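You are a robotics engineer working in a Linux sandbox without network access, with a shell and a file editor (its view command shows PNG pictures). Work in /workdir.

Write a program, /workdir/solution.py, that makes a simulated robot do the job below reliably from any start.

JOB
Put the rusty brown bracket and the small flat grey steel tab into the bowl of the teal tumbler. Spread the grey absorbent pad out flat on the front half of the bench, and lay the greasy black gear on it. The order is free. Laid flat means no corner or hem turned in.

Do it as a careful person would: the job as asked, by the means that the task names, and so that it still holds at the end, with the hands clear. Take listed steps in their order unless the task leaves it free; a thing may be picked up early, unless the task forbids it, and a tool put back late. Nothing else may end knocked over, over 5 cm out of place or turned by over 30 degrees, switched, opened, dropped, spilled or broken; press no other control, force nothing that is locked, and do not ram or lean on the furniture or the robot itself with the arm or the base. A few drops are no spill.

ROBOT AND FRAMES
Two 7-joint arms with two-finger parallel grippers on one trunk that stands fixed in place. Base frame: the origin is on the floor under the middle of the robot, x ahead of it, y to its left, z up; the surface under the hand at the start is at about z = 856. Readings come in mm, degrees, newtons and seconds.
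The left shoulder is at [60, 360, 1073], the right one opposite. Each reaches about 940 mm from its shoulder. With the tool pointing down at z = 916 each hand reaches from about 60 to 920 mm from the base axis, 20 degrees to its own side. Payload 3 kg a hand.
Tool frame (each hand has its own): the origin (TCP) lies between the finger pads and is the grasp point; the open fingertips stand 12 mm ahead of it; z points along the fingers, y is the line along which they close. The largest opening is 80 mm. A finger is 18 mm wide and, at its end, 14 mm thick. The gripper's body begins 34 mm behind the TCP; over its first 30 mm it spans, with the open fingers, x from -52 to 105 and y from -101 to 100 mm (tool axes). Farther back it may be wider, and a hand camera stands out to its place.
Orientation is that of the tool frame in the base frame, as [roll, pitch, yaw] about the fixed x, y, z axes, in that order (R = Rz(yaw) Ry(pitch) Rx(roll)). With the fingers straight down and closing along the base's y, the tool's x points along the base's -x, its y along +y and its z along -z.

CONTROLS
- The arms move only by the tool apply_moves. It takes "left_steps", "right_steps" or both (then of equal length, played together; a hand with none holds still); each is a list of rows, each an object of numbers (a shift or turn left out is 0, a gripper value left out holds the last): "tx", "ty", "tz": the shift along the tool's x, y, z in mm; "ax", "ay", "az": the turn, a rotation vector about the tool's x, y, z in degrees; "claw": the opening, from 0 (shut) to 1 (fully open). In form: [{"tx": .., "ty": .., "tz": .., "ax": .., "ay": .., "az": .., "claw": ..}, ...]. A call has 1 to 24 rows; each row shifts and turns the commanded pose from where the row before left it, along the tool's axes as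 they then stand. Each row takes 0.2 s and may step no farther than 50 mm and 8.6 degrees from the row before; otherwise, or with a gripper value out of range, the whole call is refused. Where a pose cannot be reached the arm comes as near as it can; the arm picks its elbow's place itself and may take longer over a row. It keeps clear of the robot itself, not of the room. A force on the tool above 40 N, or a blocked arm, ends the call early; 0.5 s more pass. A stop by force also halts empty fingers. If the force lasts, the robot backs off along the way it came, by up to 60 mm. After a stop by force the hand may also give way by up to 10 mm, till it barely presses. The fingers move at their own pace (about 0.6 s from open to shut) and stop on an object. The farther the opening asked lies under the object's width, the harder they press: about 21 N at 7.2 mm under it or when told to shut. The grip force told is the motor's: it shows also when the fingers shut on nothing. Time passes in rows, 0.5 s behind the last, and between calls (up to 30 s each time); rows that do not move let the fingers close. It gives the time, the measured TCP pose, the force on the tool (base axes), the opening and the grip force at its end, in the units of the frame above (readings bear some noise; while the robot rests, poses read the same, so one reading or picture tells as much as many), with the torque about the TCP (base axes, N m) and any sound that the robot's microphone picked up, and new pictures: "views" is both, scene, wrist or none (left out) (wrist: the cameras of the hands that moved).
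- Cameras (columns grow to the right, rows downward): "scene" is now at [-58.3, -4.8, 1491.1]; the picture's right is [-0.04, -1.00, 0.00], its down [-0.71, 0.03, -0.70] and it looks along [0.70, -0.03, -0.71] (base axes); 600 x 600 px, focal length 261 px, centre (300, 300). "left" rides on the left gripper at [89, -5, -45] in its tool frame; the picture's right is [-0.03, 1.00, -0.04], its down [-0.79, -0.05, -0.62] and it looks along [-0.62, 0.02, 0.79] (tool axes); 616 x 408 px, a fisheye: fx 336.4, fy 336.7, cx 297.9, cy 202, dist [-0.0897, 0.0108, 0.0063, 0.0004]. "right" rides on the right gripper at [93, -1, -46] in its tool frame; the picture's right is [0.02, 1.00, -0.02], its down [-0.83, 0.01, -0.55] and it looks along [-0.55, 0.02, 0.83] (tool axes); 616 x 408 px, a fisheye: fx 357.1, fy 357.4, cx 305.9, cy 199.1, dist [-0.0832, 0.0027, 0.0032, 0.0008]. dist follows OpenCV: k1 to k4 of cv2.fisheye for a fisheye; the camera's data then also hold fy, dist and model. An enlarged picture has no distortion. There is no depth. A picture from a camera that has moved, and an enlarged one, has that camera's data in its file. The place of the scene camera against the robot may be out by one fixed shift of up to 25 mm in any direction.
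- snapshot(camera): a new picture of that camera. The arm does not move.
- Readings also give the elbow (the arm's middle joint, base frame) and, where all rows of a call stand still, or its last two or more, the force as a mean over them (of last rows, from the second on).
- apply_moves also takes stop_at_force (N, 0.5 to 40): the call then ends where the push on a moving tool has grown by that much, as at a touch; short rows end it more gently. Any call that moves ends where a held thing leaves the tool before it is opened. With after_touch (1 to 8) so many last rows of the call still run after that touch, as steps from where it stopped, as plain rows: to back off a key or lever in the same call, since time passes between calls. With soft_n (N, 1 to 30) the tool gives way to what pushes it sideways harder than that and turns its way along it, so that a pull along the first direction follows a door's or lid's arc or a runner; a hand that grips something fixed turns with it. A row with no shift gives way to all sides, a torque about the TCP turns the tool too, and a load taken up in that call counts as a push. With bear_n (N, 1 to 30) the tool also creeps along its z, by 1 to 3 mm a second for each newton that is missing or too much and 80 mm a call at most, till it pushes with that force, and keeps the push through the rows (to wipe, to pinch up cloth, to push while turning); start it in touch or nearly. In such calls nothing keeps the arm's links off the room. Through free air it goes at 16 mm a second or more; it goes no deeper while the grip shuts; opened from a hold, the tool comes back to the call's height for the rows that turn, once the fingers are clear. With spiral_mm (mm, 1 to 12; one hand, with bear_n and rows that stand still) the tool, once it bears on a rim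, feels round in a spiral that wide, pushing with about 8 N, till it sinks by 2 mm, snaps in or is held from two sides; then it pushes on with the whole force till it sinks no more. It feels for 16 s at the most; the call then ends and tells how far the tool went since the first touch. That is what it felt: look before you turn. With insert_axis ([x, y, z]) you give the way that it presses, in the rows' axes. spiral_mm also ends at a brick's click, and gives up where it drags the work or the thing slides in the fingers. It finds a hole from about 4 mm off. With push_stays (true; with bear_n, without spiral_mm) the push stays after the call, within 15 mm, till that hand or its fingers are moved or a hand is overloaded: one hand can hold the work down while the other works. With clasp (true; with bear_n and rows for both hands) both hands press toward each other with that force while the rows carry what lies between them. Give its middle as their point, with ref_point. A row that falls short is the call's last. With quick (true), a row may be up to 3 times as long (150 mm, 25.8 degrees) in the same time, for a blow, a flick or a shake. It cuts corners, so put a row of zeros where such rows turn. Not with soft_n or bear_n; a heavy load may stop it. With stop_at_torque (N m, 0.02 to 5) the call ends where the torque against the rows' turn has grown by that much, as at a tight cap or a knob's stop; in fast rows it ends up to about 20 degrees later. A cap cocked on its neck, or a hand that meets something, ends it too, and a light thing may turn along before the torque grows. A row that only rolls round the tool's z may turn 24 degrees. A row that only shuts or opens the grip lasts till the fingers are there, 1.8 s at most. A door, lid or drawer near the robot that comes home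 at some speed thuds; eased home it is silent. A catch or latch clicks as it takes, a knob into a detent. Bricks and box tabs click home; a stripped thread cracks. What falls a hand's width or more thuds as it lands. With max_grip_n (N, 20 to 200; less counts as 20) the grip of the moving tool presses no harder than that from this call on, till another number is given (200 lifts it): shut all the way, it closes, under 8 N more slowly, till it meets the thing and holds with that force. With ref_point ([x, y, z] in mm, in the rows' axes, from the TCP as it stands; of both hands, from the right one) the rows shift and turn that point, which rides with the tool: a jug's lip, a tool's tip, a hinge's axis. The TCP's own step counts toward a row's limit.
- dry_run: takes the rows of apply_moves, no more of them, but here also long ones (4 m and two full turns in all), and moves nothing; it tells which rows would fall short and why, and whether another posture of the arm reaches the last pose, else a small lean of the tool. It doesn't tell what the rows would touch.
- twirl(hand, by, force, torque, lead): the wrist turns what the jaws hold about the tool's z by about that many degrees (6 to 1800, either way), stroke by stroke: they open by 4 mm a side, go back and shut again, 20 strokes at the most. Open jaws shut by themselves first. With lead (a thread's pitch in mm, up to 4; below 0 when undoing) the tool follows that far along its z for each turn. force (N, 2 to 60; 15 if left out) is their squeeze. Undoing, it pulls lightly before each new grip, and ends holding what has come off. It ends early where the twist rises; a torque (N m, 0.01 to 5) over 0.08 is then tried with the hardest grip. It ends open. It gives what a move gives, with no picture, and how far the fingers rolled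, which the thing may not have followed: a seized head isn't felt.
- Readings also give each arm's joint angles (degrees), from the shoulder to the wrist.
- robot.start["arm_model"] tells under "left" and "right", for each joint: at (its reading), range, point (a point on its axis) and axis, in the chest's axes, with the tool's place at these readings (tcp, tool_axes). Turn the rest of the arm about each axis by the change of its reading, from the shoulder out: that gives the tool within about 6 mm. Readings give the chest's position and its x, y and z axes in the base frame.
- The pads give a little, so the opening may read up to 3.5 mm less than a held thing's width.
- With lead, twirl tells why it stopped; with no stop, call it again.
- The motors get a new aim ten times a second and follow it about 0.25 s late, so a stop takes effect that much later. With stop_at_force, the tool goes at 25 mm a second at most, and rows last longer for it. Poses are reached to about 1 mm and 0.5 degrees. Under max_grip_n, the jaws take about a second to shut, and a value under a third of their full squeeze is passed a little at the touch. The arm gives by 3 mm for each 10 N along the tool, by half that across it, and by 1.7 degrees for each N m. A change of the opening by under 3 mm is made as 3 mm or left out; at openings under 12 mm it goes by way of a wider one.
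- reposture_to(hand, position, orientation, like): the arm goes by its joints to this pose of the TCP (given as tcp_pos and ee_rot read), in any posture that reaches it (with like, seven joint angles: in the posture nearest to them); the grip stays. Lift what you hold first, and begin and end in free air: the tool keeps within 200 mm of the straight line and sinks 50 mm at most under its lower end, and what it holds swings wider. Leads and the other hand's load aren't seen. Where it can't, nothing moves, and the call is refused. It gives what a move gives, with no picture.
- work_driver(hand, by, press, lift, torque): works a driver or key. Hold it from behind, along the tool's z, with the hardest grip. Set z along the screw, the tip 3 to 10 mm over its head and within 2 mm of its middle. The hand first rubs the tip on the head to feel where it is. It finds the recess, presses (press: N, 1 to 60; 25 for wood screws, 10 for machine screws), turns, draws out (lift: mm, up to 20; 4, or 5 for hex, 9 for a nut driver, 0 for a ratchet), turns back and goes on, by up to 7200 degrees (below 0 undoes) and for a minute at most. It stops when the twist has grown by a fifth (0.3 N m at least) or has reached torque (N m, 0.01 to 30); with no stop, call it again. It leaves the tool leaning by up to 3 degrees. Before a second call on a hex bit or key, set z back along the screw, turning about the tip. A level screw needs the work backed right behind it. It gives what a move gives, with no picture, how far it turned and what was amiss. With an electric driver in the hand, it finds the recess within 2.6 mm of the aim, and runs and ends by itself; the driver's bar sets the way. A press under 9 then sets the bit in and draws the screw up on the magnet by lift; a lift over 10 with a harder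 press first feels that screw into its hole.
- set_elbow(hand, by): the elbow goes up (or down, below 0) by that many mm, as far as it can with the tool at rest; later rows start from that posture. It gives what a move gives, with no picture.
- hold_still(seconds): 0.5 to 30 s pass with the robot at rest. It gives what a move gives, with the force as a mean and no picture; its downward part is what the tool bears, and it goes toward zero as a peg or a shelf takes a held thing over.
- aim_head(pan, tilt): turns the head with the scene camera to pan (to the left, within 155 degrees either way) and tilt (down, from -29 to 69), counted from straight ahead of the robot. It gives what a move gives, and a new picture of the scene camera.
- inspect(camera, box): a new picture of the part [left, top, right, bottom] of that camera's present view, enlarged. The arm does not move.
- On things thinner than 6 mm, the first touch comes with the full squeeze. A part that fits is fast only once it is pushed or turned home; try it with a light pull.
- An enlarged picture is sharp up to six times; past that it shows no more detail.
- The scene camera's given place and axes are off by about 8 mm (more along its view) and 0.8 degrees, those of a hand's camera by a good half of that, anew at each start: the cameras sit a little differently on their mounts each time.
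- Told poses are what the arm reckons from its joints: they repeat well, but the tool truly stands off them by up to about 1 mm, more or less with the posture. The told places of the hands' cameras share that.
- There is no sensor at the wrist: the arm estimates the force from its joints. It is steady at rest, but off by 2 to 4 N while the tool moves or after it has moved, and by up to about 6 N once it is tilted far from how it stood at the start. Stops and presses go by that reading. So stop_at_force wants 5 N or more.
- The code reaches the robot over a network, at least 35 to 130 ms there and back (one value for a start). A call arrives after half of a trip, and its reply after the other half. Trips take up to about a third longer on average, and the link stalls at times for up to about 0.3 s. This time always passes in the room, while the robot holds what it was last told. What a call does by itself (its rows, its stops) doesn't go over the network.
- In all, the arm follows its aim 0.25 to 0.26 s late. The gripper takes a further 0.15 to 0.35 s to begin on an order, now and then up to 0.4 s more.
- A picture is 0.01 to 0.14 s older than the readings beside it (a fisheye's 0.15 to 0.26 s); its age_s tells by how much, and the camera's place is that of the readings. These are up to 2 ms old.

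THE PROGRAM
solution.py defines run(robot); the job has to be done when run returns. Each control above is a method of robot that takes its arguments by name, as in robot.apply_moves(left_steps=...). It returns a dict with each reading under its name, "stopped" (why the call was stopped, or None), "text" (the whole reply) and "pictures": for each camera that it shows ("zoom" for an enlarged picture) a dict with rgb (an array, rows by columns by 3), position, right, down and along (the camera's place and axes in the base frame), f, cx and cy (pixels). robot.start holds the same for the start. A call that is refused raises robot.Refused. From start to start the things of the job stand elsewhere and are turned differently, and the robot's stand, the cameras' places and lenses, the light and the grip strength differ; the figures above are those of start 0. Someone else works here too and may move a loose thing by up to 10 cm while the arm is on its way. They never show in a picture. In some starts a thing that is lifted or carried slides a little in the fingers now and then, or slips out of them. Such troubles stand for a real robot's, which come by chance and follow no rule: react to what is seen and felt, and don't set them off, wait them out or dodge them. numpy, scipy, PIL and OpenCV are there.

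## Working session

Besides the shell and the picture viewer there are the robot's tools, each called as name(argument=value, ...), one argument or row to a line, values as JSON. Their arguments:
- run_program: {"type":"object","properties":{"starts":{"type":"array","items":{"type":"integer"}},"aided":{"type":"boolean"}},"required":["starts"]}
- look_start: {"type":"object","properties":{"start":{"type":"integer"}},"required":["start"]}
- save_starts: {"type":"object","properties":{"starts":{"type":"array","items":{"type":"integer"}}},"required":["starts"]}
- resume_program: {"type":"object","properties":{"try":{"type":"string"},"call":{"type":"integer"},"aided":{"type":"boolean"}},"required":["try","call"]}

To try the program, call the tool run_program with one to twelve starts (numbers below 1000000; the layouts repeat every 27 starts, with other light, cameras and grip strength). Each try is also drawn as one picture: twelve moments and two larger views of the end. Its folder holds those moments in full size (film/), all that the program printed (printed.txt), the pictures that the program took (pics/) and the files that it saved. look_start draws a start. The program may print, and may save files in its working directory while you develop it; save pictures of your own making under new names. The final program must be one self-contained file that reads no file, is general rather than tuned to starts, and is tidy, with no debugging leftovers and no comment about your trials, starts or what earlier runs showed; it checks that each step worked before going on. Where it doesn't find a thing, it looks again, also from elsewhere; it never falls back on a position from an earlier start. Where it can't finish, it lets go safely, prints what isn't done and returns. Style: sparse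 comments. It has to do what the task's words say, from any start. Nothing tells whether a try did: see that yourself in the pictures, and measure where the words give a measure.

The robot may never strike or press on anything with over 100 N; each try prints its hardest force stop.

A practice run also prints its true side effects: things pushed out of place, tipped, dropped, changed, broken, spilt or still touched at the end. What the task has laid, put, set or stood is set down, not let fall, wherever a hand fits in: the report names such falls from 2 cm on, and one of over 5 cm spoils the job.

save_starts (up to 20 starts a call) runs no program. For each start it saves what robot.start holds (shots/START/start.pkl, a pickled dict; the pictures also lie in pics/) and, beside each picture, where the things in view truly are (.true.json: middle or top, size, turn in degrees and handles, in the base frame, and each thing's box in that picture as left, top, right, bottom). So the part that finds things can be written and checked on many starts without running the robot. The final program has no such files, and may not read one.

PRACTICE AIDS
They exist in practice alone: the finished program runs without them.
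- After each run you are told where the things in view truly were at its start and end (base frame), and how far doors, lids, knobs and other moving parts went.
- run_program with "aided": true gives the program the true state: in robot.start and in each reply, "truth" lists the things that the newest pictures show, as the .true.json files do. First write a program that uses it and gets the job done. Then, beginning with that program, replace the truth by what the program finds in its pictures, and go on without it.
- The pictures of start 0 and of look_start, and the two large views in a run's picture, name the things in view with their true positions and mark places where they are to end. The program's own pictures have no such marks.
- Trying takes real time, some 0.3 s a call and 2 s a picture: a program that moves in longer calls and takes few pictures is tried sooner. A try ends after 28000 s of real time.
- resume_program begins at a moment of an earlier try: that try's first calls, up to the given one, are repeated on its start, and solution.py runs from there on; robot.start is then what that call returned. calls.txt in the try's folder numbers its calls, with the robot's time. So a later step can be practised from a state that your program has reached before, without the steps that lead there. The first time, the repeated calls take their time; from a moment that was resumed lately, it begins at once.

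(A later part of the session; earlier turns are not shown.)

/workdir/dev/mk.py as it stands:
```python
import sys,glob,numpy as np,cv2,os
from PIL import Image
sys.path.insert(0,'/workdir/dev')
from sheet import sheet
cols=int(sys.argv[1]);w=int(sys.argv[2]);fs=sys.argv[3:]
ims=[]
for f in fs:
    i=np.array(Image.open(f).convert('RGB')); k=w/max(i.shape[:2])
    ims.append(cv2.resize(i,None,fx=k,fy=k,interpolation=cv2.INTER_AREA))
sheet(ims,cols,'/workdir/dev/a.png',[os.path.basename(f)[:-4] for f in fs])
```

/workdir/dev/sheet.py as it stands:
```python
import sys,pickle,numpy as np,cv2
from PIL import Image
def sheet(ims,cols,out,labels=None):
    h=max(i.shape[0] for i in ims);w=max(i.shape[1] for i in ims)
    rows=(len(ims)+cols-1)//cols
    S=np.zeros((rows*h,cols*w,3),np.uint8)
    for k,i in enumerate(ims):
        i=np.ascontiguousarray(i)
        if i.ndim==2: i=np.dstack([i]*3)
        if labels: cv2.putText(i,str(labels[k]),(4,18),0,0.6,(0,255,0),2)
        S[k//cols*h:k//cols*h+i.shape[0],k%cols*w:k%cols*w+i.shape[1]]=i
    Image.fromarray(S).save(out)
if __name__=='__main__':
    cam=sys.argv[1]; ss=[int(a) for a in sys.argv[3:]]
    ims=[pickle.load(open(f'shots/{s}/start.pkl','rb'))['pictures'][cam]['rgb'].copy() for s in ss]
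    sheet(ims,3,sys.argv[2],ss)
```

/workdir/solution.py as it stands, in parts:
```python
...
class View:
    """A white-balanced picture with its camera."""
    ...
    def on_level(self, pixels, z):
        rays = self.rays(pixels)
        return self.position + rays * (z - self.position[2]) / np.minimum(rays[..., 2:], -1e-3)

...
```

```bash
cd /workdir; sed -n 520,1010p solution.py
```

```text
    fits = []
    for spot in [expected.origin] if expected else spots:
        match = silhouette_match(sights, spot, 55)
        tries = [(expected.face, expected.yaw)] if expected else itertools.product(faces, range(0, 360, 45))
        for face, yaw in tries:
            place, score = climb(lambda x: match(Frame([*x[:2], room.z], x[2]).world(faces[face])),
                                 (*spot[:2], yaw), (8, 8, 15))
            fits.append((score, Part([*place[:2], room.z], place[2], face=face)))
    score, part = max(fits, key=lambda fit: fit[0], default=(0, None))
    return part if score > 0.7 else None


def find_thing(name, views, room, spot, reach, expected=None):
    if name == 'bracket':
        part = find_bracket(views, room, spot, reach, expected)
    else:
        part = find_outline(name, views, room, spot, reach, expected)
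    return part if part and apart(part.origin, spot) < reach else None


def find_in_bowl(name, view, room):
    """The rusty patch, or the grey one, on the bowl's greenish filling."""
    grid = Frame(room.bowl).grid((-110, 110), (-110, 110), 2, BOWL_FILL + BULK[name][1] / 4)
    at_rim = view.on_level(view.project(grid), room.z + BOWL_RIM)
    rust, seen = view.sample(view.rusty(), grid)
    for points, radius in ((grid, 110), (at_rim, BOWL_RADIUS - BOWL_WALL - 3)):
        seen &= np.linalg.norm((points - room.bowl)[..., :2], axis=2) < radius
    patch = rust > 0.5
    if name == 'tab':
        seen &= ~ndimage.maximum_filter(patch, 7) & (view.sample(view.grey, grid)[0] > 20)
        tint = view.sample(cv2.blur(view.redness - 0.4 * view.yellowness, (3, 3)), grid)[0]
        patch = seen.any() and tint > np.median(tint[seen]) + 0.022
    for cells in blobs(ndimage.binary_opening(patch & seen, np.ones((3, 3))), 40):
        return Part([*grid[cells[:, 1], cells[:, 0], :2].mean(0), room.z + BOWL_FILL])
    return None


# ---------------------------------------------------------------- arms and clearances

def tool_axes(pose):
    c, s = np.cos(np.radians(pose[4])), np.sin(np.radians(pose[4]))
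    return turn(pose[3]) @ np.array([[-c, 0, s], [0, 1, 0], [-s, 0, -c]])


def at_height(pose, z):
    return np.array([*pose[:2], z, *pose[3:]])


def shifted(pose, by):
    return pose + [*by, 0, 0]


def backed_off(pose, z):
    """The pose drawn back along the fingers, up to this height."""
    along = tool_axes(pose)[:, 2]
    return shifted(pose, along * (z - pose[2]) / along[2])


def steps_between(a, b, step):
    count = max(1, np.linalg.norm(b[:3] - a[:3]) / step, np.linalg.norm(b[3:] - a[3:]) / 7)
    return np.linspace(a, b, int(np.ceil(count)) + 1)[1:]


def steps_along(poses, step):
    return np.vstack([poses[0], *(steps_between(a, b, step) for a, b in zip(poses, poses[1:]))])


def balls(xs, ys, zs, radius):
    return np.array([(*centre, radius) for centre in itertools.product(xs, ys, zs)], float)


# The hand as balls (x, y, z, radius) in the tool frame.
PALM_BALLS = np.concatenate([
    balls([0], np.linspace(-84, 84, 15), [-54], 21),
    balls([-8, 8], np.linspace(-80, 80, 7), [-84, -110], 25),
    balls([-38], [-16, 16], [-58, -82], 20),
    balls([0], [-62, 0, 62], [-132], 40),
    balls([0], [0], [-140, -175, -210, -238], 50)])
CAMERA_BALLS = np.array([(44, 0, -98, 14), (62, 0, -87, 14), (78, 0, -76, 14), (99, 0, -62, 28.)])

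Body = namedtuple('Body', 'links palm camera fingers')


def finger_balls(opening):
    half = opening / 2
    return np.concatenate([balls([-3, 3], [-half - 7, half + 7], [4, -6], 8),
                           balls([0], [-half - 20, half + 20], [-22], 14)])


def box_distance(points, low, high):
    beyond = np.maximum(np.subtract(low, points), np.subtract(points, high))
    return np.linalg.norm(np.maximum(beyond, 0), axis=-1) + np.minimum(beyond.max(-1), 0)


def box_gap(spheres, frame, boxes):
    low, high = np.swapaxes(boxes, 0, 1)
    return (box_distance(frame.local(spheres[:, None, :3]), low, high) - spheres[:, 3:]).min()


def tube_gap(spheres, foot, radii, heights):
    offset = spheres[:, :3] - foot
    section = np.stack([np.hypot(offset[:, 0], offset[:, 1]), offset[:, 2]], -1)
    return (box_distance(section, *zip(radii, heights)) - spheres[:, 3]).min()


class Arm:
    """One arm's kinematics, to foresee where its links go while the tool follows a path."""

    STRAIGHT_ELBOW = 27

    def __init__(self, model, chest):
        self.at, self.limits = np.array(model['at']), np.array(model['range'])
        self.points, self.tcp = np.array(model['point']) + chest, np.array(model['tcp']) + chest
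        self.axes = np.array(model['axis']) / np.linalg.norm(model['axis'], axis=1, keepdims=True)
        self.tool = np.array(model['tool_axes']).T
        self.shoulder = self.points[0]
        self.easy = np.array([0, 10, 0, 95, 0, 75, self.limits[6].mean()])
        tcp, tool = self.chain(self.easy)[:2]
        self.easy_place, self.easy_roll = tcp - self.shoulder, bearing(-tool[:, 0])

    def facing(self, point):
        return bearing(point[:2] - self.shoulder[:2])

    def pose(self, point, yaw, lean=0):
        """The pose with its yaw counted the way round that the wrist can turn."""
        middle = self.facing(point) + self.easy_roll
        return np.array([*point, middle + wrap(yaw - middle), lean])

    def twist(self, pose):
        return abs(pose[3] - self.facing(pose) - self.easy_roll)

    def chain(self, joints):
        turns = Rotation.from_rotvec(self.axes * np.radians(joints - self.at)[:, None]).as_matrix()
        spin, shift, points, axes = np.eye(3), np.zeros(3), [], []
        for point, axis, local in zip(self.points, self.axes, turns):
            points.append(spin @ point + shift)
            axes.append(spin @ axis)
            spin = spin @ local
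            shift = points[-1] - spin @ point
        return spin @ self.tcp + shift, spin @ self.tool, np.array(points), np.array(axes)

    def solve(self, joints, pose, free):
        """The nearest joint angles for a nearby pose, or None where there are none."""
        wanted = tool_axes(pose)
        for _ in range(8):
            tcp, tool, points, axes = self.chain(joints)
            twist = wanted @ tool.T
            error = np.r_[(pose[:3] - tcp) / 1000, (twist - twist.T)[[2, 0, 1], [1, 2, 0]] / 2]
            if np.abs(error).max() < 5e-4:
                return joints
            jacobian = np.hstack([np.cross(axes, tcp - points) / 1000, axes]).T * free
            joints = joints + np.degrees(
                jacobian.T @ np.linalg.solve(jacobian @ jacobian.T + 1e-5 * np.eye(6), error))
        return None

    def follow(self, joints, poses, reserve=2, free=1):
        """The joint angles at each pose in turn; ends with None at the first one out of reach."""
        low, high = self.limits.T
        for pose in poses:
            joints = self.solve(joints, pose, free)
            if (joints is None or joints[3] < self.STRAIGHT_ELBOW + 2 * reserve
                    or np.minimum(joints - low, high - joints).min() < reserve):
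                yield None
                return
            yield joints

    def posture(self, pose):
        """Joint angles for the pose with the elbow at its highest, or None."""
        facing = self.facing(pose)
        joints = np.r_[facing * self.axes[0, 2], self.easy[1:]]
        start = np.r_[self.shoulder + turn(facing) @ self.easy_place, facing + self.easy_roll, 0]
        return list(self.follow(joints, np.linspace(start, pose, 5)[1:], free=np.arange(7) != 2))[-1]

    def body(self, joints, tips):
        tcp, tool, points, axes = self.chain(joints)
        shoulder, upper, elbow, wrist = points[[0, 2, 3, 4]]
        forearm = axes[4] * np.sign(axes[4] @ (elbow - wrist))
        links = [(*shoulder + (upper - shoulder) * t, 85) for t in (0.3, 0.65)]
        links += [(*elbow + axes[3] * side, 75) for side in (-50, 50)]
        links += [(*wrist + forearm * back, 68) for back in (200, 260, 320)]
        links += [(*wrist + forearm * back + axes[5] * side, 60)
                  for back in (0, 70, 140) for side in (back / 3 - 80, 0, 80 - back / 3)]
        return Body(np.array(links), *(np.column_stack([tcp + group[:, :3] @ tool.T, group[:, 3]])
                                       for group in (PALM_BALLS, CAMERA_BALLS, tips)))


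class Room:
    """Where things are, as last seen."""

    def __init__(self, bench, bowl):
        self.bench, self.bowl = bench, bowl
        self.doubt = 35
        self.jug = bench, [((330, -BENCH_LENGTH / 2, 0), (BENCH_DEPTH, -100, 280))]
        self.parts, self.last_seen = {}, {}

    @property
    def z(self):
        return self.bench.origin[2]

    def lose(self, name, spot):
        self.parts[name], self.last_seen[name] = None, np.array([*spot[:2], self.z])

    def in_bowl(self, name):
        return bool(self.parts.get(name)) and self.parts[name].origin[2] > self.z + BOWL_FOOT

    def grid_round(self, spot, reach, step):
        """A level grid over the bench, as far as it lies within reach of the spot."""
        middle = self.bench.local(spot)[:2]
        low, high = np.array(BENCH_TOP)[:, :2]
        ranges = zip(np.maximum(middle - reach, low - 30), np.minimum(middle + reach, high + 30))
        return self.bench.grid(*ranges, step)

    def unobstructed(self, view):
        clear = view.clear
        for frame, boxes in (self.jug, (self.bench, TUMBLER.values())):
            clear = clear & ~view.hits(frame.origin, frame.axes, boxes)
        return clear

    def gap(self, body, handled=None, in_bowl=False):
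        """The least clearance of an arm. In the bowl the palm may come down to the rim."""
        whole = np.concatenate(body)
        gaps = [box_gap(whole, self.bench, list(FURNITURE.values())), box_gap(whole, *self.jug),
                box_gap(np.concatenate(body[:3]), self.bench, [BENCH_TOP])]
        if in_bowl:
            gaps.append(tube_gap(np.concatenate([body.links, body.camera, body.fingers]), self.bowl,
                                 (BOWL_RADIUS - BOWL_WALL, BOWL_RADIUS), (0, BOWL_RIM)))
        else:
            gaps.append(tube_gap(whole, self.bowl, (-BOWL_RADIUS, BOWL_RADIUS), (125, BOWL_RIM)))
        for name, (radius, height) in BULK.items():
            if name != handled and self.parts.get(name):
                gaps.append(tube_gap(whole, self.parts[name].origin, (-radius, radius), (-50, height)))
        return min(gaps) - self.doubt


# ---------------------------------------------------------------- moving

class Hand:
    """Moves one arm along paths that are clear of the room."""

    TRAVEL_GAP, PLAN_GAP, WORK_GAP = 22, 7, 2

    def __init__(self, name, robot, readings, room):
        self.name, self.robot, self.readings, self.room = name, robot, readings, room
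        self.arm = Arm(readings['arm_model'][name], np.array(readings['chest position']))
        self.other = None
        self.parked = False
        self.load = None
        self.dead_ends = 0
        self.yaw = self.arm.pose(self.read('tcp_pos'), bearing(self.axes[:, 1]) - 90)[3]

    def read(self, what):
        return np.array(self.readings[f'{self.name}_{what}'], float)

    @property
    def axes(self):
        return Rotation.from_euler('xyz', self.read('ee_rot'), degrees=True).as_matrix()

    @property
    def pose(self):
        _, across, along = self.axes.T
        yaw = self.yaw + wrap(bearing(across) - 90 - self.yaw)
        return np.array([*self.read('tcp_pos'), yaw, bearing([-along[2], along @ heading(yaw)])])

    @property
    def opening(self):
        return float(self.read('gripper_width'))

    def body(self, joints=None):
        tips = finger_balls(self.opening)
        if self.load:
            tips = np.vstack([tips, (0, 0, FINGERTIP, self.load.reach)])
        return self.arm.body(self.read('joint angles') if joints is None else joints, tips)

    def call(self, control, **arguments):
        try:
            self.readings.update(control(**arguments))
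        except self.robot.Refused as refusal:
            raise Trouble(f'a move was refused: {refusal}') from refusal
        self.yaw, self.parked = self.pose[3], False
        stopped = self.readings['stopped']
        if self.load and not self.holds(self.load):
            self.grip(self.load, 'slipped out of')
        return stopped

    def play(self, rows, **options):
        return self.call(self.robot.apply_moves, **{f'{self.name}_steps': rows}, **options)

    def move(self, goal, step=45, **options):
        """Goes straight toward the goal; tells why it stopped early, if it did."""
        position, axes, rows = self.read('tcp_pos'), self.axes, []
        for pose in steps_between(self.pose, goal, step):
            spin = Rotation.from_matrix(axes.T @ tool_axes(pose)).as_rotvec(degrees=True)
            values = np.r_[(pose[:3] - position) @ axes, spin].tolist()
            rows.append(dict(zip(('tx', 'ty', 'tz', 'ax', 'ay', 'az'), values)))
            position, axes = pose[:3], tool_axes(pose)
        rows.append({})
        for first in range(0, len(rows), 24):
            stopped = self.play(rows[first:first + 24], **options)
            if stopped:
                return stopped
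        return None

    def go(self, goal, step=45, within=5):
        for _ in range(3):
            stopped = self.move(goal, min(step, 25) if self.load else step)
            if stopped:
                raise Trouble(stopped)
            if np.linalg.norm(self.pose - goal) < within:
                return
        raise Trouble(f'the {self.name} hand fell short of its aim')

    def lower(self, goal, slow):
        """Goes down toward the goal, slowly at the end; tells whether it felt something."""
        if self.pose[2] > goal[2] + slow + 3:
            self.move(shifted(goal, UP * slow), 5, stop_at_force=TOUCH_FORCE + 2)
        return bool(self.move(goal, 1.5, stop_at_force=TOUCH_FORCE))

    def touch(self, pose, within=7):
        """Feels for the surface that the fingertips or their load should meet at this pose."""
        if not self.lower(shifted(pose, -UP * 16), 16 + within) or self.pose[2] > pose[2] + within:
            raise Trouble('the hand did not touch down where expected')

    def set_opening(self, opening):
        self.load = None
        if abs(opening - self.opening) > 3:
            self.play([{'claw': float(opening / FULL_OPENING)}, {}, {}])

    def holds(self, load):
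        return max(load.width - 4, 1.5) < self.opening < load.width + 5 and self.read('gripper_force') > 6

    def grip(self, load, failure='was missed by'):
        self.load = None
        for _ in range(2):
            self.play([{'claw': 0}, {}, {}])
            if self.holds(load):
                self.load = load
                return
        self.room.lose(load.name, self.pose)
        if self.opening > 1.5 and self.pose[2] > self.room.z + load.stance[0] + 10:
            self.load = load._replace(width=self.opening)
            raise Trouble(f'the {load.name} has turned in the fingers')
        self.set_opening(load.opening)
        raise Trouble(f'the {load.name} {failure} the fingers')

    def drag(self, pose, shift):
        """Draws what lies under the shut fingertips along the bench."""
        self.set_opening(0)
        self.go(backed_off(pose, pose[2] + 30), 20, 2)
        self.touch(pose)
        downward = (-UP @ self.axes).tolist()
        stopped = self.move(shifted(self.pose, shift), 10, bear_n=TOUCH_FORCE, insert_axis=downward)
        if stopped:
            raise Trouble(stopped)
        self.withdraw()

    def hover(self, pose):
        return backed_off(pose, self.room.z + HOVER)

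    def leeway(self, poses, opening, handled=None, in_bowl=False, from_here=False):
        """The least clearance along a path of close work; below zero if it is out of reach."""
        joints = self.read('joint angles') if from_here else self.arm.posture(poses[0])
        if joints is None or max(map(self.arm.twist, poses)) > (160 if from_here else 145):
            return -np.inf
        least, tips = np.inf, finger_balls(opening)
        for joints in self.arm.follow(joints, steps_along(poses, 25), 2 if from_here else 5):
            if joints is None:
                return -np.inf
            least = min(least, self.room.gap(self.arm.body(joints, tips), handled, in_bowl))
            if least < 0:
                break
        return least

    def begin(self, poses, opening, handled=None, in_bowl=False):
        """Travels to the start of a path of close work if all of it is clear; tells whether it is."""
        if self.leeway(poses[::-1], opening, handled, in_bowl) < self.PLAN_GAP or not self.travel(poses[0]):
            return False
        if self.leeway(poses, opening, handled, in_bowl, from_here=True) < self.PLAN_GAP:
            self.raise_elbow(20)
        return self.leeway(poses, opening, handled, in_bowl, from_here=True) > self.WORK_GAP

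    def begin_drag(self, pose, shift, handled):
        end = shifted(pose, shift)
        return self.begin([self.hover(pose), pose, end, self.hover(end)], 0, handled)

    def route(self, goal):
        """The shortest of some ways to the goal that keeps clear of everything; may be empty."""
        start, joints, last = self.pose, self.read('joint angles'), self.arm.posture(goal)
        other = np.concatenate(self.other.body())

        def gap(angles):
            body = self.body(angles)
            own = np.concatenate(body)[:, None]
            between = np.linalg.norm(own[..., :3] - other[:, :3], axis=2) - own[..., 3] - other[:, 3]
            return min(self.room.gap(body, self.load and self.load.name), between.min() - 20)

        def is_clear(way):
            poses = steps_along(way, 25)
            if self.load and not on_bench(self.room.bench, way[1:-1, :3], 50).all():
                return False
            for i, angles in enumerate(self.arm.follow(joints, poses)):
                needed = min(self.TRAVEL_GAP, ends[0] + 2 * i, ends[1] + 2 * (len(poses) - 1 - i))
                if angles is None or gap(angles) < needed:
                    return False
            return True

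        if last is not None:
            ends = gap(joints) - 4, max(gap(last) - 10, 0)
            for way in detours(start, goal):
                if is_clear(way):
                    return list(way[1:])
        return []

    def find_way(self, goal):
        self.withdraw()
        way = self.route(goal)
        self.dead_ends = 0 if way else self.dead_ends + 1
        if self.dead_ends % 8 == 7:
            raise Trouble(f'the {self.name} arm finds no clear way')
        for pose in way:
            self.go(pose)
        if way:
            self.raise_elbow(150)
        return bool(way)

    def raise_elbow(self, tolerated):
        """Undoes the sideways drift that the elbow gathers along the way."""
        joints = self.arm.posture(self.pose)
        if joints is not None:
            to_top = self.arm.chain(joints)[2][3] - self.read('elbow')
            if np.linalg.norm(to_top) > tolerated:
                self.call(self.robot.set_elbow, hand=self.name, by=max(float(to_top[2]), 5))

    def travel(self, goal):
        """Goes there by a clear way, with the other arm parked; tells whether there was one."""
        self.other.park()
        return self.find_way(goal)

    def withdraw(self):
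        """Comes up from the bench, or up and back out of the bowl."""
        pose, room = self.pose, self.room
        if apart(pose, room.bowl) < BOWL_RADIUS + 40 and pose[2] > room.z + BOWL_FILL and pose[4] > 10:
            gate, over, _ = bowl_way(room, pose, self.load)
            if over[2] > pose[2] + 5:
                self.go(over, 20, 12)
            self.go(at_height(gate, max(gate[2], pose[2])), 30)
        elif pose[2] < room.z + (CARRY if self.load else HOVER) - 12:
            self.go(self.hover(pose), 20)

    def park(self):
        for angle in np.sign(self.arm.shoulder[1]) * np.array([20, 0, 45, -20, 70]):
            pose = self.arm.pose(self.arm.shoulder + heading(angle) * 320 + UP * 300, angle)
            if not self.parked and self.leeway([pose], FULL_OPENING) > self.PLAN_GAP:
                self.parked = self.find_way(pose)


def detours(start, goal):
    """The straight way, then ways over one or two scattered points, the shortest first."""
    scatter = np.random.default_rng(0)
    ways = [np.array([start, goal])]
    for count, spread in itertools.product((1, 2), np.linspace(20, 160, 90)):
        between = start + (goal - start) * np.sort(scatter.random((count, 5)), 0)
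        between[:, :3] += scatter.normal(0, spread, (count, 3))
        between[:, 2] = np.maximum(between[:, 2], min(start[2], goal[2]))
        ways.append(np.vstack([start, between, goal]))
    return sorted(ways, key=lambda way: np.linalg.norm(np.diff(way, axis=0), axis=1).sum() + 30 * len(way))


def bowl_way(room, pose, load):
    """Three poses: in front of the bowl, over it, and down in it with the palm at the rim."""
    back = -heading(pose[3])
    crossing = at_height(pose, room.z + BOWL_RIM + (load.reach + 8 if load else 45))
    gate = shifted(crossing, back * (BOWL_RADIUS + 90 - (pose[:3] - room.bowl) @ back))
    palm_edge = tool_axes(pose) @ [14.5, 0, -34]
    return [gate, shifted(crossing, back * 15), at_height(pose, room.z + BOWL_RIM - palm_edge[2])]


def tips_at(hand, point, yaw, lean):
    """The pose that has the fingertips over the point, with their lowest edge at its height."""
    pose = hand.arm.pose(point, yaw, lean)
    return shifted(pose, UP * 9 * abs(np.sin(np.radians(lean))) - FINGERTIP * tool_axes(pose)[:, 2])


def effort(hand, pose):
    stretch = abs(apart(pose, hand.arm.shoulder) - 550) / 10
    return stretch + max(0, hand.arm.twist(pose) - 70) / 2 + 35 * hand.parked


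def cheapest_first(options):
    return [option[1:] for option in sorted(options, key=lambda option: option[0])]
```

```bash
cd /workdir; sed -n 1010,1500p solution.py
```

```text
def ways_into_bowl(hand, load):
    """Ways that bring the load down in the near half of the bowl, the best first.

    The shelf leaves no room for an upright hand, so it leans in with its camera outside the rim.
    """
    room, facing = hand.room, hand.arm.facing(hand.room.bowl)
    inside = [room.parts[name].origin for name in BULK if room.in_bowl(name)]
    options = []
    for lean, side, share, radius in itertools.product(
            range(16, 57, 5), (38, -38, 25, -25, 55, -55, 10, -10), (1, 0.65, 0.3, 0), (60, 68, 76, 84)):
        spot = room.bowl - heading(facing + side) * radius
        pose = hand.arm.pose(spot, facing + side * share, lean)
        if load:
            pose = shifted(pose, -tool_axes(pose) @ load.middle)
        crowding = sum(max(0, 64 - apart(spot, other)) for other in inside) if load else 0
        options.append((lean + abs(abs(side) - 38) + radius / 4 - 2 * share + 4 * crowding, pose))
    return (bowl_way(room, pose, load) for pose, in cheapest_first(options))


def lean_in_bowl(hand, load):
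    """How far the hand has to lean to bring the load into the bowl; infinite if it cannot."""
    return next((way[-1][4] for way in ways_into_bowl(hand, load)
                 if hand.leeway(way[::-1], load.width + RELEASE, load.name, True) > hand.PLAN_GAP), np.inf)


# ---------------------------------------------------------------- looking about

class Scout:
    """Takes the pictures and keeps the room up to date."""

    CAMERA_IN_TOOL, LINE_OF_SIGHT = np.array([91, 0, -45]), np.array([-0.45, 0, 0.89])

    def __init__(self, robot):
        self.robot, self.readings = robot, dict(robot.start)
        self.casts = {camera: colour_cast(picture['rgb'])
                      for camera, picture in robot.start['pictures'].items()}
        self.mount_errors, self.references, self.doubted = {}, [], {}
        self.room = self.find_workplace()
        left, right = self.hands = [Hand(name, robot, self.readings, self.room) for name in HANDS]
        left.other, right.other = right, left

    def view(self, camera, reply):
        view = View(reply['pictures'][camera], self.casts[camera], camera)
        view.correct(self.mount_errors.get(camera, np.zeros(6)))
        if camera in HANDS:
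            tcp, angles, opening = (self.readings[f'{camera}_{what}']
                                    for what in ('tcp_pos', 'ee_rot', 'gripper_width'))
            view.hide_gripper(tcp, Rotation.from_euler('xyz', angles, degrees=True).as_matrix(), opening)
        return view

    def find_workplace(self):
        views = [self.view(camera, self.robot.start) for camera in self.casts]
        bowl = find_bowl(views, BENCH_ROUGH_Z)
        for pan in (0, 45, -45, 90, -90):
            if bowl is None:
                views.append(self.view('scene', self.robot.aim_head(pan=pan, tilt=45)))
                bowl = find_bowl(views, BENCH_ROUGH_Z)
        if bowl is None:
            raise Trouble('the tumbler is nowhere to be seen')
        bench = find_bench(views, bowl, np.arange(-70, 71, 2), 48, 4)
        return Room(bench, bench.world([*BOWL_ON_BENCH, 0]))

    def look(self, hand):
        hand.set_opening(FULL_OPENING)
        hand.play([{}], views='wrist')
        view = self.view(hand.name, self.readings)
        if self.references and sum(other.camera == hand.name for other in self.references) < 3:
            self.references.append(view)
            self.mount_errors = calibrate(self.references, self.room.bench, 12)[0]
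        return view

    def measure(self, views):
        """Calibrates the hand cameras, and with them finds the bench, the bowl and the jug exactly."""
        room = self.room
        for search in (20, 5):
            self.mount_errors, room.bench.origin[2] = calibrate(views, room.bench, search)
        bowl = find_bowl(views, room.z)
        if bowl is None:
            raise Trouble('the bowl is not where it seemed to be')
        room.bowl = bowl
        room.bench = find_bench(views, bowl, room.bench.yaw + np.arange(-5, 5.1, 0.5), 24, 2)
        jug = find_jug(views, room.bench)
        if jug:
            room.jug = jug, [JUG]
        room.doubt, self.references = 0, list(views)

    def look_at(self, target, distance, swing, lean):
        """A hand camera's view of the target, from as near to the asked direction as is free."""
        options = []
        for hand, more_swing, more_lean, scale in itertools.product(
                self.hands, range(-100, 101, 25), (0, 15, -15, 30), (1, 0.8, 1.25)):
            angles = self.room.bench.yaw + swing + more_swing, lean + more_lean
            offset = self.CAMERA_IN_TOOL + self.LINE_OF_SIGHT * distance * scale
            pose = hand.arm.pose(target - tool_axes([0, 0, 0, *angles]) @ offset, *angles)
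            cost = abs(more_swing) + 2 * abs(more_lean) + 100 * abs(scale - 1)
            if pose[2] > self.room.z + HOVER:
                options.append((cost + effort(hand, pose), hand, pose))
        for hand, pose in cheapest_first(options):
            if hand.leeway([pose], FULL_OPENING) > hand.TRAVEL_GAP and hand.travel(pose):
                return self.look(hand)
        raise Trouble('no hand can get a view of that place')

    def sweep(self, v, swing=0):
        """Three views of one end of the bench."""
        sights = (170, 380, -50, 0), (330, 520, 0, 20), (170, 380, 50, -15)
        return [self.look_at(self.room.bench.world([u, v, 0]), distance, swing + side, lean)
                for u, distance, side, lean in sights]

    def survey(self):
        for swing in (0, 25, -25):
            try:
                views = self.sweep(-280, swing) + self.sweep(280, swing)
                self.measure(views)
                break
            except Trouble as trouble:
                print(f'Setback (survey): {trouble}.')
        else:
            raise Trouble('the bench and the tumbler cannot be made out')
        for name in ('pad', 'bracket', 'gear', 'tab'):
            self.note(name, views, self.room.bench.world([BENCH_DEPTH / 2, 0, 0]), BENCH_LENGTH)

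    def note(self, name, views, spot, reach, expected=None):
        """Looks for a thing in these views, within reach of a spot, and records what it finds."""
        part = find_thing(name, views, self.room, spot, reach, expected)
        if part:
            self.room.parts[name] = part
        return part

    def confirm(self, name, hand):
        """The part as seen from just over it, or None if it has to be looked for anew.

        A place that has been found anew after such a doubt stands even if this view fails again.
        """
        part, doubted = self.room.parts[name], self.doubted.pop(name, None)
        seen = self.note(name, [self.look(hand)], part.origin, 14, part)
        if seen or (doubted and apart(doubted.origin, part.origin) < 6):
            return seen or part
        self.doubted[name] = part
        self.room.lose(name, part.origin)
        return None

    def look_closely(self, name, spot, swing=0):
        distance = 380 if name == 'pad' else 260
        views = [self.look_at(spot, distance, swing + side, -5) for side in (-40, 40)]
        self.room.lose(name, spot)
        return self.note(name, views, spot, 180)

    def look_into_bowl(self, hand):
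        """A view from a hand that is over the bowl, with its camera as far over the rim as it gets."""
        pose = hand.pose
        for rise, advance in ((40, 25), (55, 0), (15, 20), (45, -20)):
            higher = shifted(pose, rise * UP + advance * heading(pose[3]))
            way_out = at_height(bowl_way(self.room, higher, None)[0], higher[2])
            if hand.leeway([pose, higher, way_out], FULL_OPENING, from_here=True) > hand.PLAN_GAP:
                hand.go(higher, 20, 12)
                break
        return self.look(hand)

    def search_bowl(self, name):
        """Looks into the bowl from several sides, since the rim hides a strip from each."""
        tried = []
        for hand in sorted(self.hands, key=lambda hand: hand.parked):
            for gate, over, _ in ways_into_bowl(hand, None):
                if all(abs(wrap(over[3] - yaw)) > 30 for yaw in tried) and hand.begin([gate, over], FULL_OPENING):
                    tried.append(over[3])
                    hand.go(over, 30, 12)
                    part = find_in_bowl(name, self.look_into_bowl(hand), self.room)
                    if part:
                        return part
        return None

    def locate(self, name):
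        """The thing's place. If that is not known, looks where it was last, then everywhere."""
        room = self.room
        if not room.parts.get(name) and apart(room.last_seen.get(name, room.bowl), room.bowl) > BOWL_RADIUS:
            self.look_closely(name, room.last_seen[name])
        if not room.parts.get(name) and name in ('bracket', 'tab'):
            room.parts[name] = self.search_bowl(name)
        for swing, v in itertools.product((25, -25), (280, -280)):
            if not room.parts.get(name):
                self.note(name, self.sweep(v, swing), room.bench.world([BENCH_DEPTH / 2, v, 0]), 450)
        if not room.parts.get(name):
            raise DeadEnd(f'the {name} is nowhere to be seen')
        return room.parts[name]


# ---------------------------------------------------------------- the job

# A way to hold a part that lies on a certain face: the fingertips' place and the tool's turns in
# the part's frame, the width held, the opening on approach, and a cost.
Hold = namedtuple('Hold', 'name face tips yaws width opening cost')
HOLDS = [
    Hold('tab', 'flat', (15, 0, 0), [0], 30, 54, 0),
    Hold('tab', 'flat', (-15, 0, 0), [180], 30, 54, 0),
    Hold('gear', 'flat', (0, 0, 15), range(0, 360, 20), 32, 60, 0),
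    Hold('bracket', 'leg', (0, -18, 15), [0, 180], 4, 36, 0),
    Hold('bracket', 'leg', (0, -18, 15), [-20, 20, 160, 200], 4, 40, 60),
    Hold('bracket', 'leg', (0, -17, 6), [90, 270], 50, 76, 100),
    Hold('bracket', 'end', (6, -18, 26), [0, 180], 4, 30, 0),
    Hold('bracket', 'end', (-18, 6, 26), [90, 270], 4, 30, 0),
    Hold('bracket', 'edges', (0, 0, 8), [90, 270], 50, 76, 0),
]

# Where the shut fingertips can bear on a part to slide it.
BEARING_POINTS = {
    ('tab', 'flat'): list(itertools.product((0, 20, -20), (0, 10, -10), [3])),
    ('gear', 'flat'): [(0, 0, 28)],
    ('bracket', 'leg'): [(0, 6, 4), (15, 6, 4), (-15, 6, 4), (0, -18, 40)],
    ('bracket', 'end'): [(-16, -16, 50)],
    ('bracket', 'edges'): [(0, 0, 31), (14, 0, 31), (-14, 0, 31)],
}
LOAD_REACH = {'tab': 43, 'gear': 42, 'bracket': 52}

# A part in the fingers. Reach is the radius of a ball round the fingertips that holds it, middle
# its centre in the tool frame, and stance the tool's height and lean while it rests on the bench.
Load = namedtuple('Load', 'name width opening reach middle stance')

PAD_GOAL_U, PAD_HEM = 155, 7


class Job:
    def __init__(self, robot):
        self.scout = Scout(robot)
        self.room, self.hands = self.scout.room, self.scout.hands
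        self.scout.survey()

    # ------------------------------------------------------------ choosing

    def plan_grasp(self, hand, hold, part, yaw, lean):
        pose = tips_at(hand, part.world(hold.tips), part.yaw + yaw, lean)
        middle = (part.origin + UP * BULK[hold.name][1] / 2 - pose[:3]) @ tool_axes(pose)
        stance = pose[2] - self.room.z, lean
        return pose, Load(hold.name, hold.width, hold.opening, LOAD_REACH[hold.name], middle, stance)

    def hands_for_bowl(self, name):
        """The hands that get the part deepest into the bowl: those that need to lean least."""
        hold = next(hold for hold in HOLDS if hold.name == name)
        leans = [lean_in_bowl(hand, self.plan_grasp(hand, hold, Part(self.room.bowl), 0, 0)[1])
                 for hand in self.hands]
        return [hand for hand, lean in zip(self.hands, leans) if lean <= max(min(leans), 30)]

    def grasps(self, name, part, hands):
        """The ways in which these hands can take the part without touching anything else."""
        options, hopeless = [], set()
        for hand, hold in itertools.product(hands, HOLDS):
            if (hold.name, hold.face) == (name, part.face):
                for yaw, lean in itertools.product(hold.yaws, [0] if name == 'tab' else [0, 12, 22, 30, -12]):
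                    pose, load = self.plan_grasp(hand, hold, part, yaw, lean)
                    options.append((hold.cost + 2 * abs(lean) + effort(hand, pose), hand, pose, load))
        for hand, pose, load in cheapest_first(options):
            if hand in hopeless or hand.leeway([pose, hand.hover(pose)], load.opening, name) < hand.PLAN_GAP:
                continue
            if name == 'gear' or lean_in_bowl(hand, load) < np.inf:
                yield hand, pose, load
            else:
                hopeless.add(hand)

    def in_way_of_pad(self, point, radius):
        pad, bench = self.room.parts.get('pad'), self.room.bench
        if not pad:
            return False
        sides = bench.local(pad.corners())[:, 1]
        return sides.min() - radius < bench.local(point)[1] < sides.max() + radius

    def free_spots(self, name, near):
        """Places on the bench's front half that are away from the other things, the nearest first."""
        others = [part for other, part in self.room.parts.items() if part and other != name]
        spots = [spot for spot in self.room.bench.grid((80, 241), (-480, 481), 40).reshape(-1, 3)
                 if all(apart(spot, other.origin) > 100 + other.size.max() / 2 for other in others)]
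        return sorted(spots, key=lambda spot: apart(spot, near))

    # ------------------------------------------------------------ handling

    def slide_clear(self, name, part, takers):
        """Draws the part under the fingertips to where one of the takers has room to grasp it."""
        options = []
        for hand, yaw, lean, point in itertools.product(
                self.hands, np.arange(0, 360, 15) + self.room.bench.yaw, (0, 12, 22, 35, -12, -30, -45),
                BEARING_POINTS[name, part.face]):
            pose = tips_at(hand, part.world(point) + heading(yaw) * 8 * np.sign(lean), yaw, lean)
            options.append((abs(lean) + 3 * np.hypot(*point[:2]) + effort(hand, pose), hand, pose))
        clear = ((hand, pose) for hand, pose in cheapest_first(options)
                 if hand.leeway([pose, hand.hover(pose)], 0, name) > hand.PLAN_GAP)
        within_reach = list(itertools.islice(clear, 30))
        for spot in self.free_spots(name, part.origin)[:60]:
            moved = Part(spot, part.yaw, face=part.face)
            if apart(spot, part.origin) < 60 or not any(self.grasps(name, moved, takers)):
                continue
            for hand, pose in within_reach:
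                if hand.begin_drag(pose, spot - part.origin, name):
                    if self.scout.confirm(name, hand):
                        self.room.lose(name, spot)
                        hand.drag(pose, spot - part.origin)
                    return
        self.room.lose(name, part.origin)
        raise DeadEnd(f'no hand can get at the {name}')

    def approach(self, name, hands):
        """Brings a hand over the part and checks its place from there. None if it is in the bowl."""
        for _ in range(6):
            part = self.scout.locate(name)
            if self.room.in_bowl(name):
                return None
            for hand, pose, load in self.grasps(name, part, hands):
                if hand.begin([hand.hover(pose), pose], load.opening, name):
                    break
            else:
                self.slide_clear(name, part, hands)
                continue
            seen = self.scout.confirm(name, hand)
            if not seen:
                continue
            pose = np.r_[seen.world(part.local(pose[:3])), pose[3] + wrap(seen.yaw - part.yaw), pose[4]]
            if hand.leeway([hand.hover(pose), pose], load.opening, name, from_here=True) > hand.WORK_GAP:
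                return hand, pose, load
        raise Trouble(f'the place of the {name} stayed uncertain')

    def pick(self, name, hands):
        """Returns the hand that holds the part, or None if it turns out to be in the bowl."""
        grasp = self.approach(name, hands)
        if not grasp:
            return None
        hand, pose, load = grasp
        self.room.lose(name, pose)
        hand.set_opening(load.opening)
        hand.go(backed_off(pose, self.room.z + BULK[name][1] + 34), 20, 2)
        if name == 'tab':
            hand.touch(pose)
        elif hand.lower(pose, 6) and hand.pose[2] > pose[2] + 6:
            raise Trouble('the fingers met something on the way down')
        hand.grip(load)
        hand.go(backed_off(hand.pose, self.room.z + CARRY), 12)
        return hand

    def set_down(self, hand, spots):
        """Sets the load down on the first of these spots that the hand can get to."""
        load = hand.load
        height, lean = load.stance
        for spot, swing in itertools.product(spots, sorted(range(-160, 181, 20), key=abs)):
            pose = hand.arm.pose(spot, hand.yaw + swing, lean)
            pose = at_height(shifted(pose, -tool_axes(pose) @ load.middle), spot[2] + height)
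            if hand.begin([at_height(pose, self.room.z + CARRY), pose, hand.hover(pose)], load.opening, load.name):
                self.room.lose(load.name, spot)
                hand.touch(pose, 16)
                hand.set_opening(load.opening)
                hand.withdraw()
                return
        raise Trouble(f'the hand cannot bring the {load.name} to its place')

    def set_aside(self, hand):
        spots = self.free_spots(hand.load.name, hand.pose)
        self.set_down(hand, [spot for spot in spots if not self.in_way_of_pad(spot, 70)][:30])

    def let_go_safely(self):
        for hand in self.hands:
            try:
                hand.withdraw()
                if hand.load:
                    self.set_aside(hand)
            except Trouble as trouble:
                print(f'While letting go: {trouble}.')

    # ------------------------------------------------------------ the steps

    def put_into_bowl(self, name):
        hand = self.pick(name, self.hands_for_bowl(name))
        if not hand:
            return
        opening = hand.load.width + RELEASE
        for gate, over, inside in ways_into_bowl(hand, hand.load):
            if hand.begin([gate, over, inside], opening, name, in_bowl=True):
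                break
        else:
            raise Trouble('there is no clear way into the bowl')
        hand.go(over, 20, 12)
        hand.lower(shifted(inside, -UP * 3), 22)
        if hand.pose[2] > self.room.z + BOWL_RIM + 8:
            raise Trouble('the hand met something over the bowl')
        spot = np.r_[(hand.pose[:3] + hand.axes @ hand.load.middle)[:2], self.room.z + BOWL_FILL]
        hand.set_opening(opening)
        self.room.parts[name] = Part(spot)
        hand.go(over, 20, 12)
        if not (find_in_bowl(name, self.scout.look_into_bowl(hand), self.room) or self.scout.search_bowl(name)):
            self.room.lose(name, gate)
            raise Trouble(f'the {name} does not show in the bowl')

    def draw_pad_forward(self, pad):
        """Draws the pad by its leading hem, so that it trails out flat."""
        room, bench = self.room, self.room.bench
        shift = heading(bench.yaw) * (PAD_GOAL_U - bench.local(pad.origin)[0])
        inward = bearing(-shift) + wrap(pad.yaw - bench.yaw, 90)
        hem = Frame(pad.origin + heading(inward) * ((pad.corners() - pad.origin) @ heading(inward)).min(), inward)
        options = []
        for hand, lean, swing, aside in itertools.product(
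                self.hands, (0, 12, 22, -12), range(-60, 61, 15), (0, 20, -20)):
            pose = tips_at(hand, hem.world([PAD_HEM, aside, 2]), bench.yaw + swing, lean)
            options.append((2 * abs(lean) + abs(swing) / 2 + 2 * abs(aside) + effort(hand, pose), hand, pose))
        for hand, pose in cheapest_first(options):
            if hand.begin_drag(pose, shift, 'pad'):
                break
        else:
            room.lose('pad', pad.origin)
            raise DeadEnd('no hand can draw the pad forward')
        if not hem_shows(self.scout.look(hand), room, hem):
            room.lose('pad', pad.origin)
            raise Trouble('the pad is no longer where it was')
        room.lose('pad', pad.origin + shift)
        hand.drag(pose, shift)
        for _ in range(3):
            if hem_shows(self.scout.look(hand), room, Frame(hem.origin + shift, inward)):
                break
            hand.set_opening(0)  # working the jaws sheds a pad that has caught on a finger

    def spread_pad(self):
        scout, room = self.scout, self.room
        pad = scout.locate('pad')
        way = room.bench.world([BENCH_DEPTH / 2, room.bench.local(pad.origin)[1], 0])
        views = [scout.look_at(way, 440, swing, -10) for swing in (-20, 20)]
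        scout.note('pad', views, pad.origin, 150)
        scout.note('gear', views, way, 300)
        for name, (radius, _) in BULK.items():
            part = room.parts.get(name)
            if part and not room.in_bowl(name) and self.in_way_of_pad(part.origin, radius + 12):
                hand = self.pick(name, self.hands)
                if hand:
                    self.set_aside(hand)
                    scout.locate(name)
        self.draw_pad_forward(room.parts['pad'])
        scout.locate('pad')

    def lay_gear(self):
        if not self.pad_is_in_front():
            raise DeadEnd('the pad is not ready for the gear')
        middle = self.room.parts['pad'].origin
        self.set_down(self.pick('gear', self.hands), [middle + UP * 3])
        views = [self.scout.look_at(middle, 360, swing, -10) for swing in (-35, 35)]
        for name in ('pad', 'gear'):
            self.room.lose(name, middle)
            self.scout.note(name, views, middle, 180)

    def pad_is_in_front(self):
        pad = self.room.parts.get('pad')
        return (bool(pad) and on_bench(self.room.bench, pad.corners()).all()
                and self.room.bench.local(pad.corners())[:, 0].max() < BENCH_DEPTH / 2)

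    def gear_is_on_pad(self):
        pad, gear = self.room.parts.get('pad'), self.room.parts.get('gear')
        return bool(pad and gear) and np.all(np.abs(pad.local(gear.origin)[:2]) < pad.size / 2 - BULK['gear'][0])

    def persist(self, aim, step, is_done):
        for _ in range(7):
            if is_done():
                return
            try:
                step()
            except Trouble as trouble:
                print(f'Setback ({aim}): {trouble}.')
                self.let_go_safely()
                if isinstance(trouble, DeadEnd):
                    return

    def park(self):
        for hand in self.hands:
            hand.park()

    def work(self):
        """Does what it can, and returns what is left undone."""
        room = self.room
        steps = [
            ('bracket in the bowl', lambda: self.put_into_bowl('bracket'), lambda: room.in_bowl('bracket')),
            ('tab in the bowl', lambda: self.put_into_bowl('tab'), lambda: room.in_bowl('tab')),
            ('pad on the front half', self.spread_pad, self.pad_is_in_front),
            ('gear on the pad', self.lay_gear, self.gear_is_on_pad),
            ('hands clear', self.park, lambda: all(hand.parked for hand in self.hands))]
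        for step in steps * 2:
            self.persist(*step)
        undone = [aim for aim, _, is_done in steps if not is_done()]
        if room.parts.get('pad') and room.parts['pad'].face != 'flat':
            undone.append('pad flat, with no corner or hem turned in')
        return undone


def run(robot):
    try:
        undone = Job(robot).work()
    except Trouble as trouble:
        print(f'The job is not done: {trouble}.')
        return
    print(f"Not done: {', '.join(undone)}." if undone else 'The job is done.')
```

```bash
cd /workdir/runs/027_start2010; ls . pics; cat printed.txt; sed -n 85,135p calls.txt | cut -c1-200; cd ../027_start2011; ls pics
```

```text
.:
calls.txt
film
film.png
pics
printed.txt
solution.py

pics:
000_left.json
000_left.png
000_right.json
000_right.png
000_scene.json
000_scene.png
004_right.json
004_right.png
006_right.json
006_right.png
009_right.json
009_right.png
013_left.json
013_left.png
015_left.json
015_left.png
018_left.json
018_left.png
022_left.json
022_left.png
043_left.json
043_left.png
049_left.json
049_left.png
069_left.json
069_left.png
073_left.json
073_left.png
077_right.json
077_right.png
080_right.json
080_right.png
091_right.json
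091_right.png
093_right.json
093_right.png
096_right.json
096_right.png
098_right.json
098_right.png
111_right.json
111_right.png
113_right.json
113_right.png
115_right.json
115_right.png
132_right.json
132_right.png
134_right.json
134_right.png
Setback (gear on the pad): the gear was missed by the fingers.
The job is done.
85 197.1 s apply_moves
86 198.9 s apply_moves
87 199.7 s apply_moves
88 203.0 s apply_moves
89 203.8 s apply_moves
90 206.5 s apply_moves
91 207.4 s apply_moves
92 209.2 s apply_moves
93 210.5 s apply_moves
94 212.5 s apply_moves
95 214.3 s apply_moves
96 216.1 s apply_moves
97 217.8 s apply_moves
98 222.1 s apply_moves
99 223.9 s apply_moves
100 227.5 s apply_moves
101 229.1 s apply_moves
102 230.8 s apply_moves
103 233.0 s apply_moves
104 234.6 s apply_moves
105 235.4 s apply_moves
106 238.5 s apply_moves
107 239.3 s apply_moves
108 243.6 s apply_moves
000_left.json
000_left.png
000_right.json
000_right.png
000_scene.json
000_scene.png
006_right.json
006_right.png
009_right.json
009_right.png
011_right.json
011_right.png
014_right.json
014_right.png
016_right.json
016_right.png
019_right.json
019_right.png
022_right.json
022_right.png
026_right.json
026_right.png
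028_right.json
028_right.png
031_right.json
031_right.png
051_right.json
051_right.png
056_right.json
056_right.png
067_right.json
067_right.png
070_right.json
070_right.png
073_right.json
073_right.png
092_right.json
092_right.png
096_right.json
096_right.png
098_right.json
098_right.png
101_right.json
101_right.png
111_right.json
111_right.png
113_right.json
113_right.png
116_right.json
116_right.png
118_right.json
118_right.png
134_right.json
134_right.png
136_right.json
136_right.png
```

```bash
cd /workdir/dev; P=../runs/027_start2010/pics; Q=../runs/027_start2011/pics; PYTHONDONTWRITEBYTECODE=1 python mk.py 4 400 $P/096_right.png $P/098_right.png $P/111_right.png $P/113_right.png $P/115_right.png $P/134_right.png $Q/051_right.png $Q/092_right.png; ls ../runs/027_start2010/film
```

```text
00_0s.png
01_20s.png
02_50s.png
03_69s.png
04_82s.png
05_103s.png
06_115s.png
07_142s.png
08_158s.png
09_186s.png
10_209s.png
11_244s.png
```

View /workdir/dev/a.png

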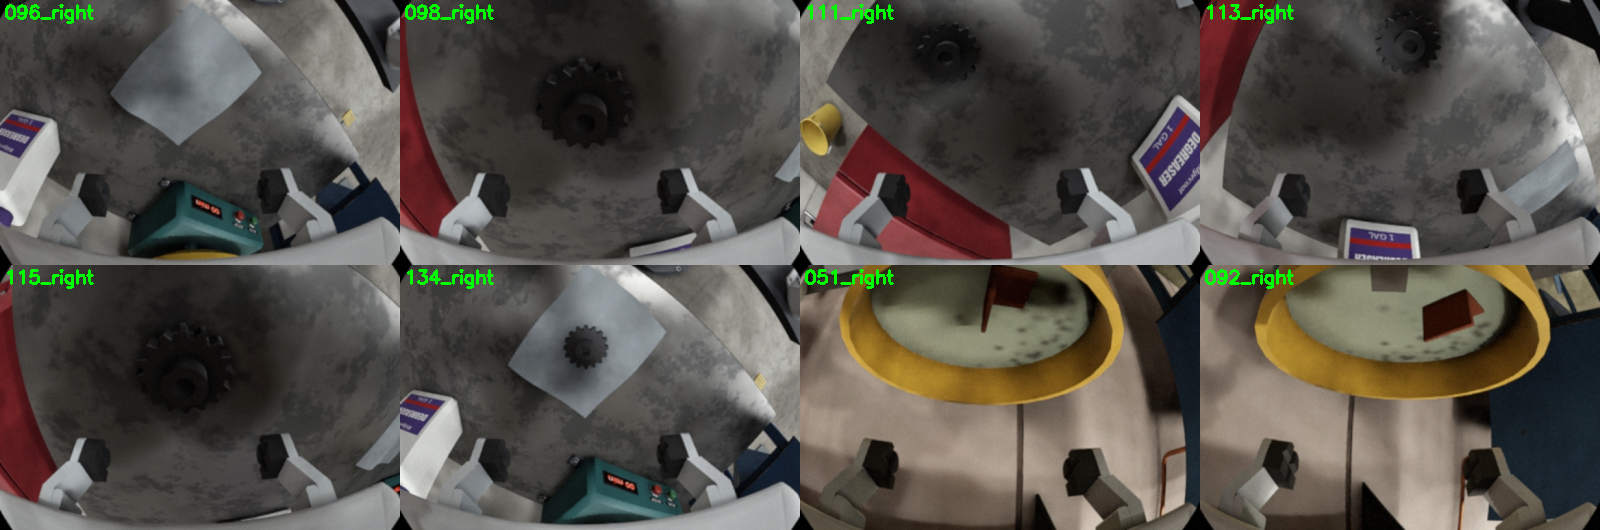

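```bash
cd /workdir/dev; cat > /tmp/g.py <<'E'
import sys,json,numpy as np
sys.path.insert(0,'/workdir')
import solution as S
from PIL import Image
def V(n):
    p='/workdir/runs/027_start2010/pics/'+n
    j=json.load(open(p+'.json')); 
    if 'position' not in j: print(j)
    j['rgb']=np.array(Image.open(p+'.png').convert('RGB')); return S.View(j,np.ones(3))
k=616/400
for n,px in (('098_right',(587-400,123)),('111_right',(951-800,54)),('113_right',(1410-1200,46)),('115_right',(185,389-265))):
    print(n,V(n).on_level(np.array(px)*k,858+28).round(0))
E
PYTHONDONTWRITEBYTECODE=1 python /tmp/g.py
```

```text
098_right [ 565. -515.  886.]
111_right [ 521. -510.  886.]
113_right [ 528. -523.  886.]
115_right [ 516. -522.  886.]
```

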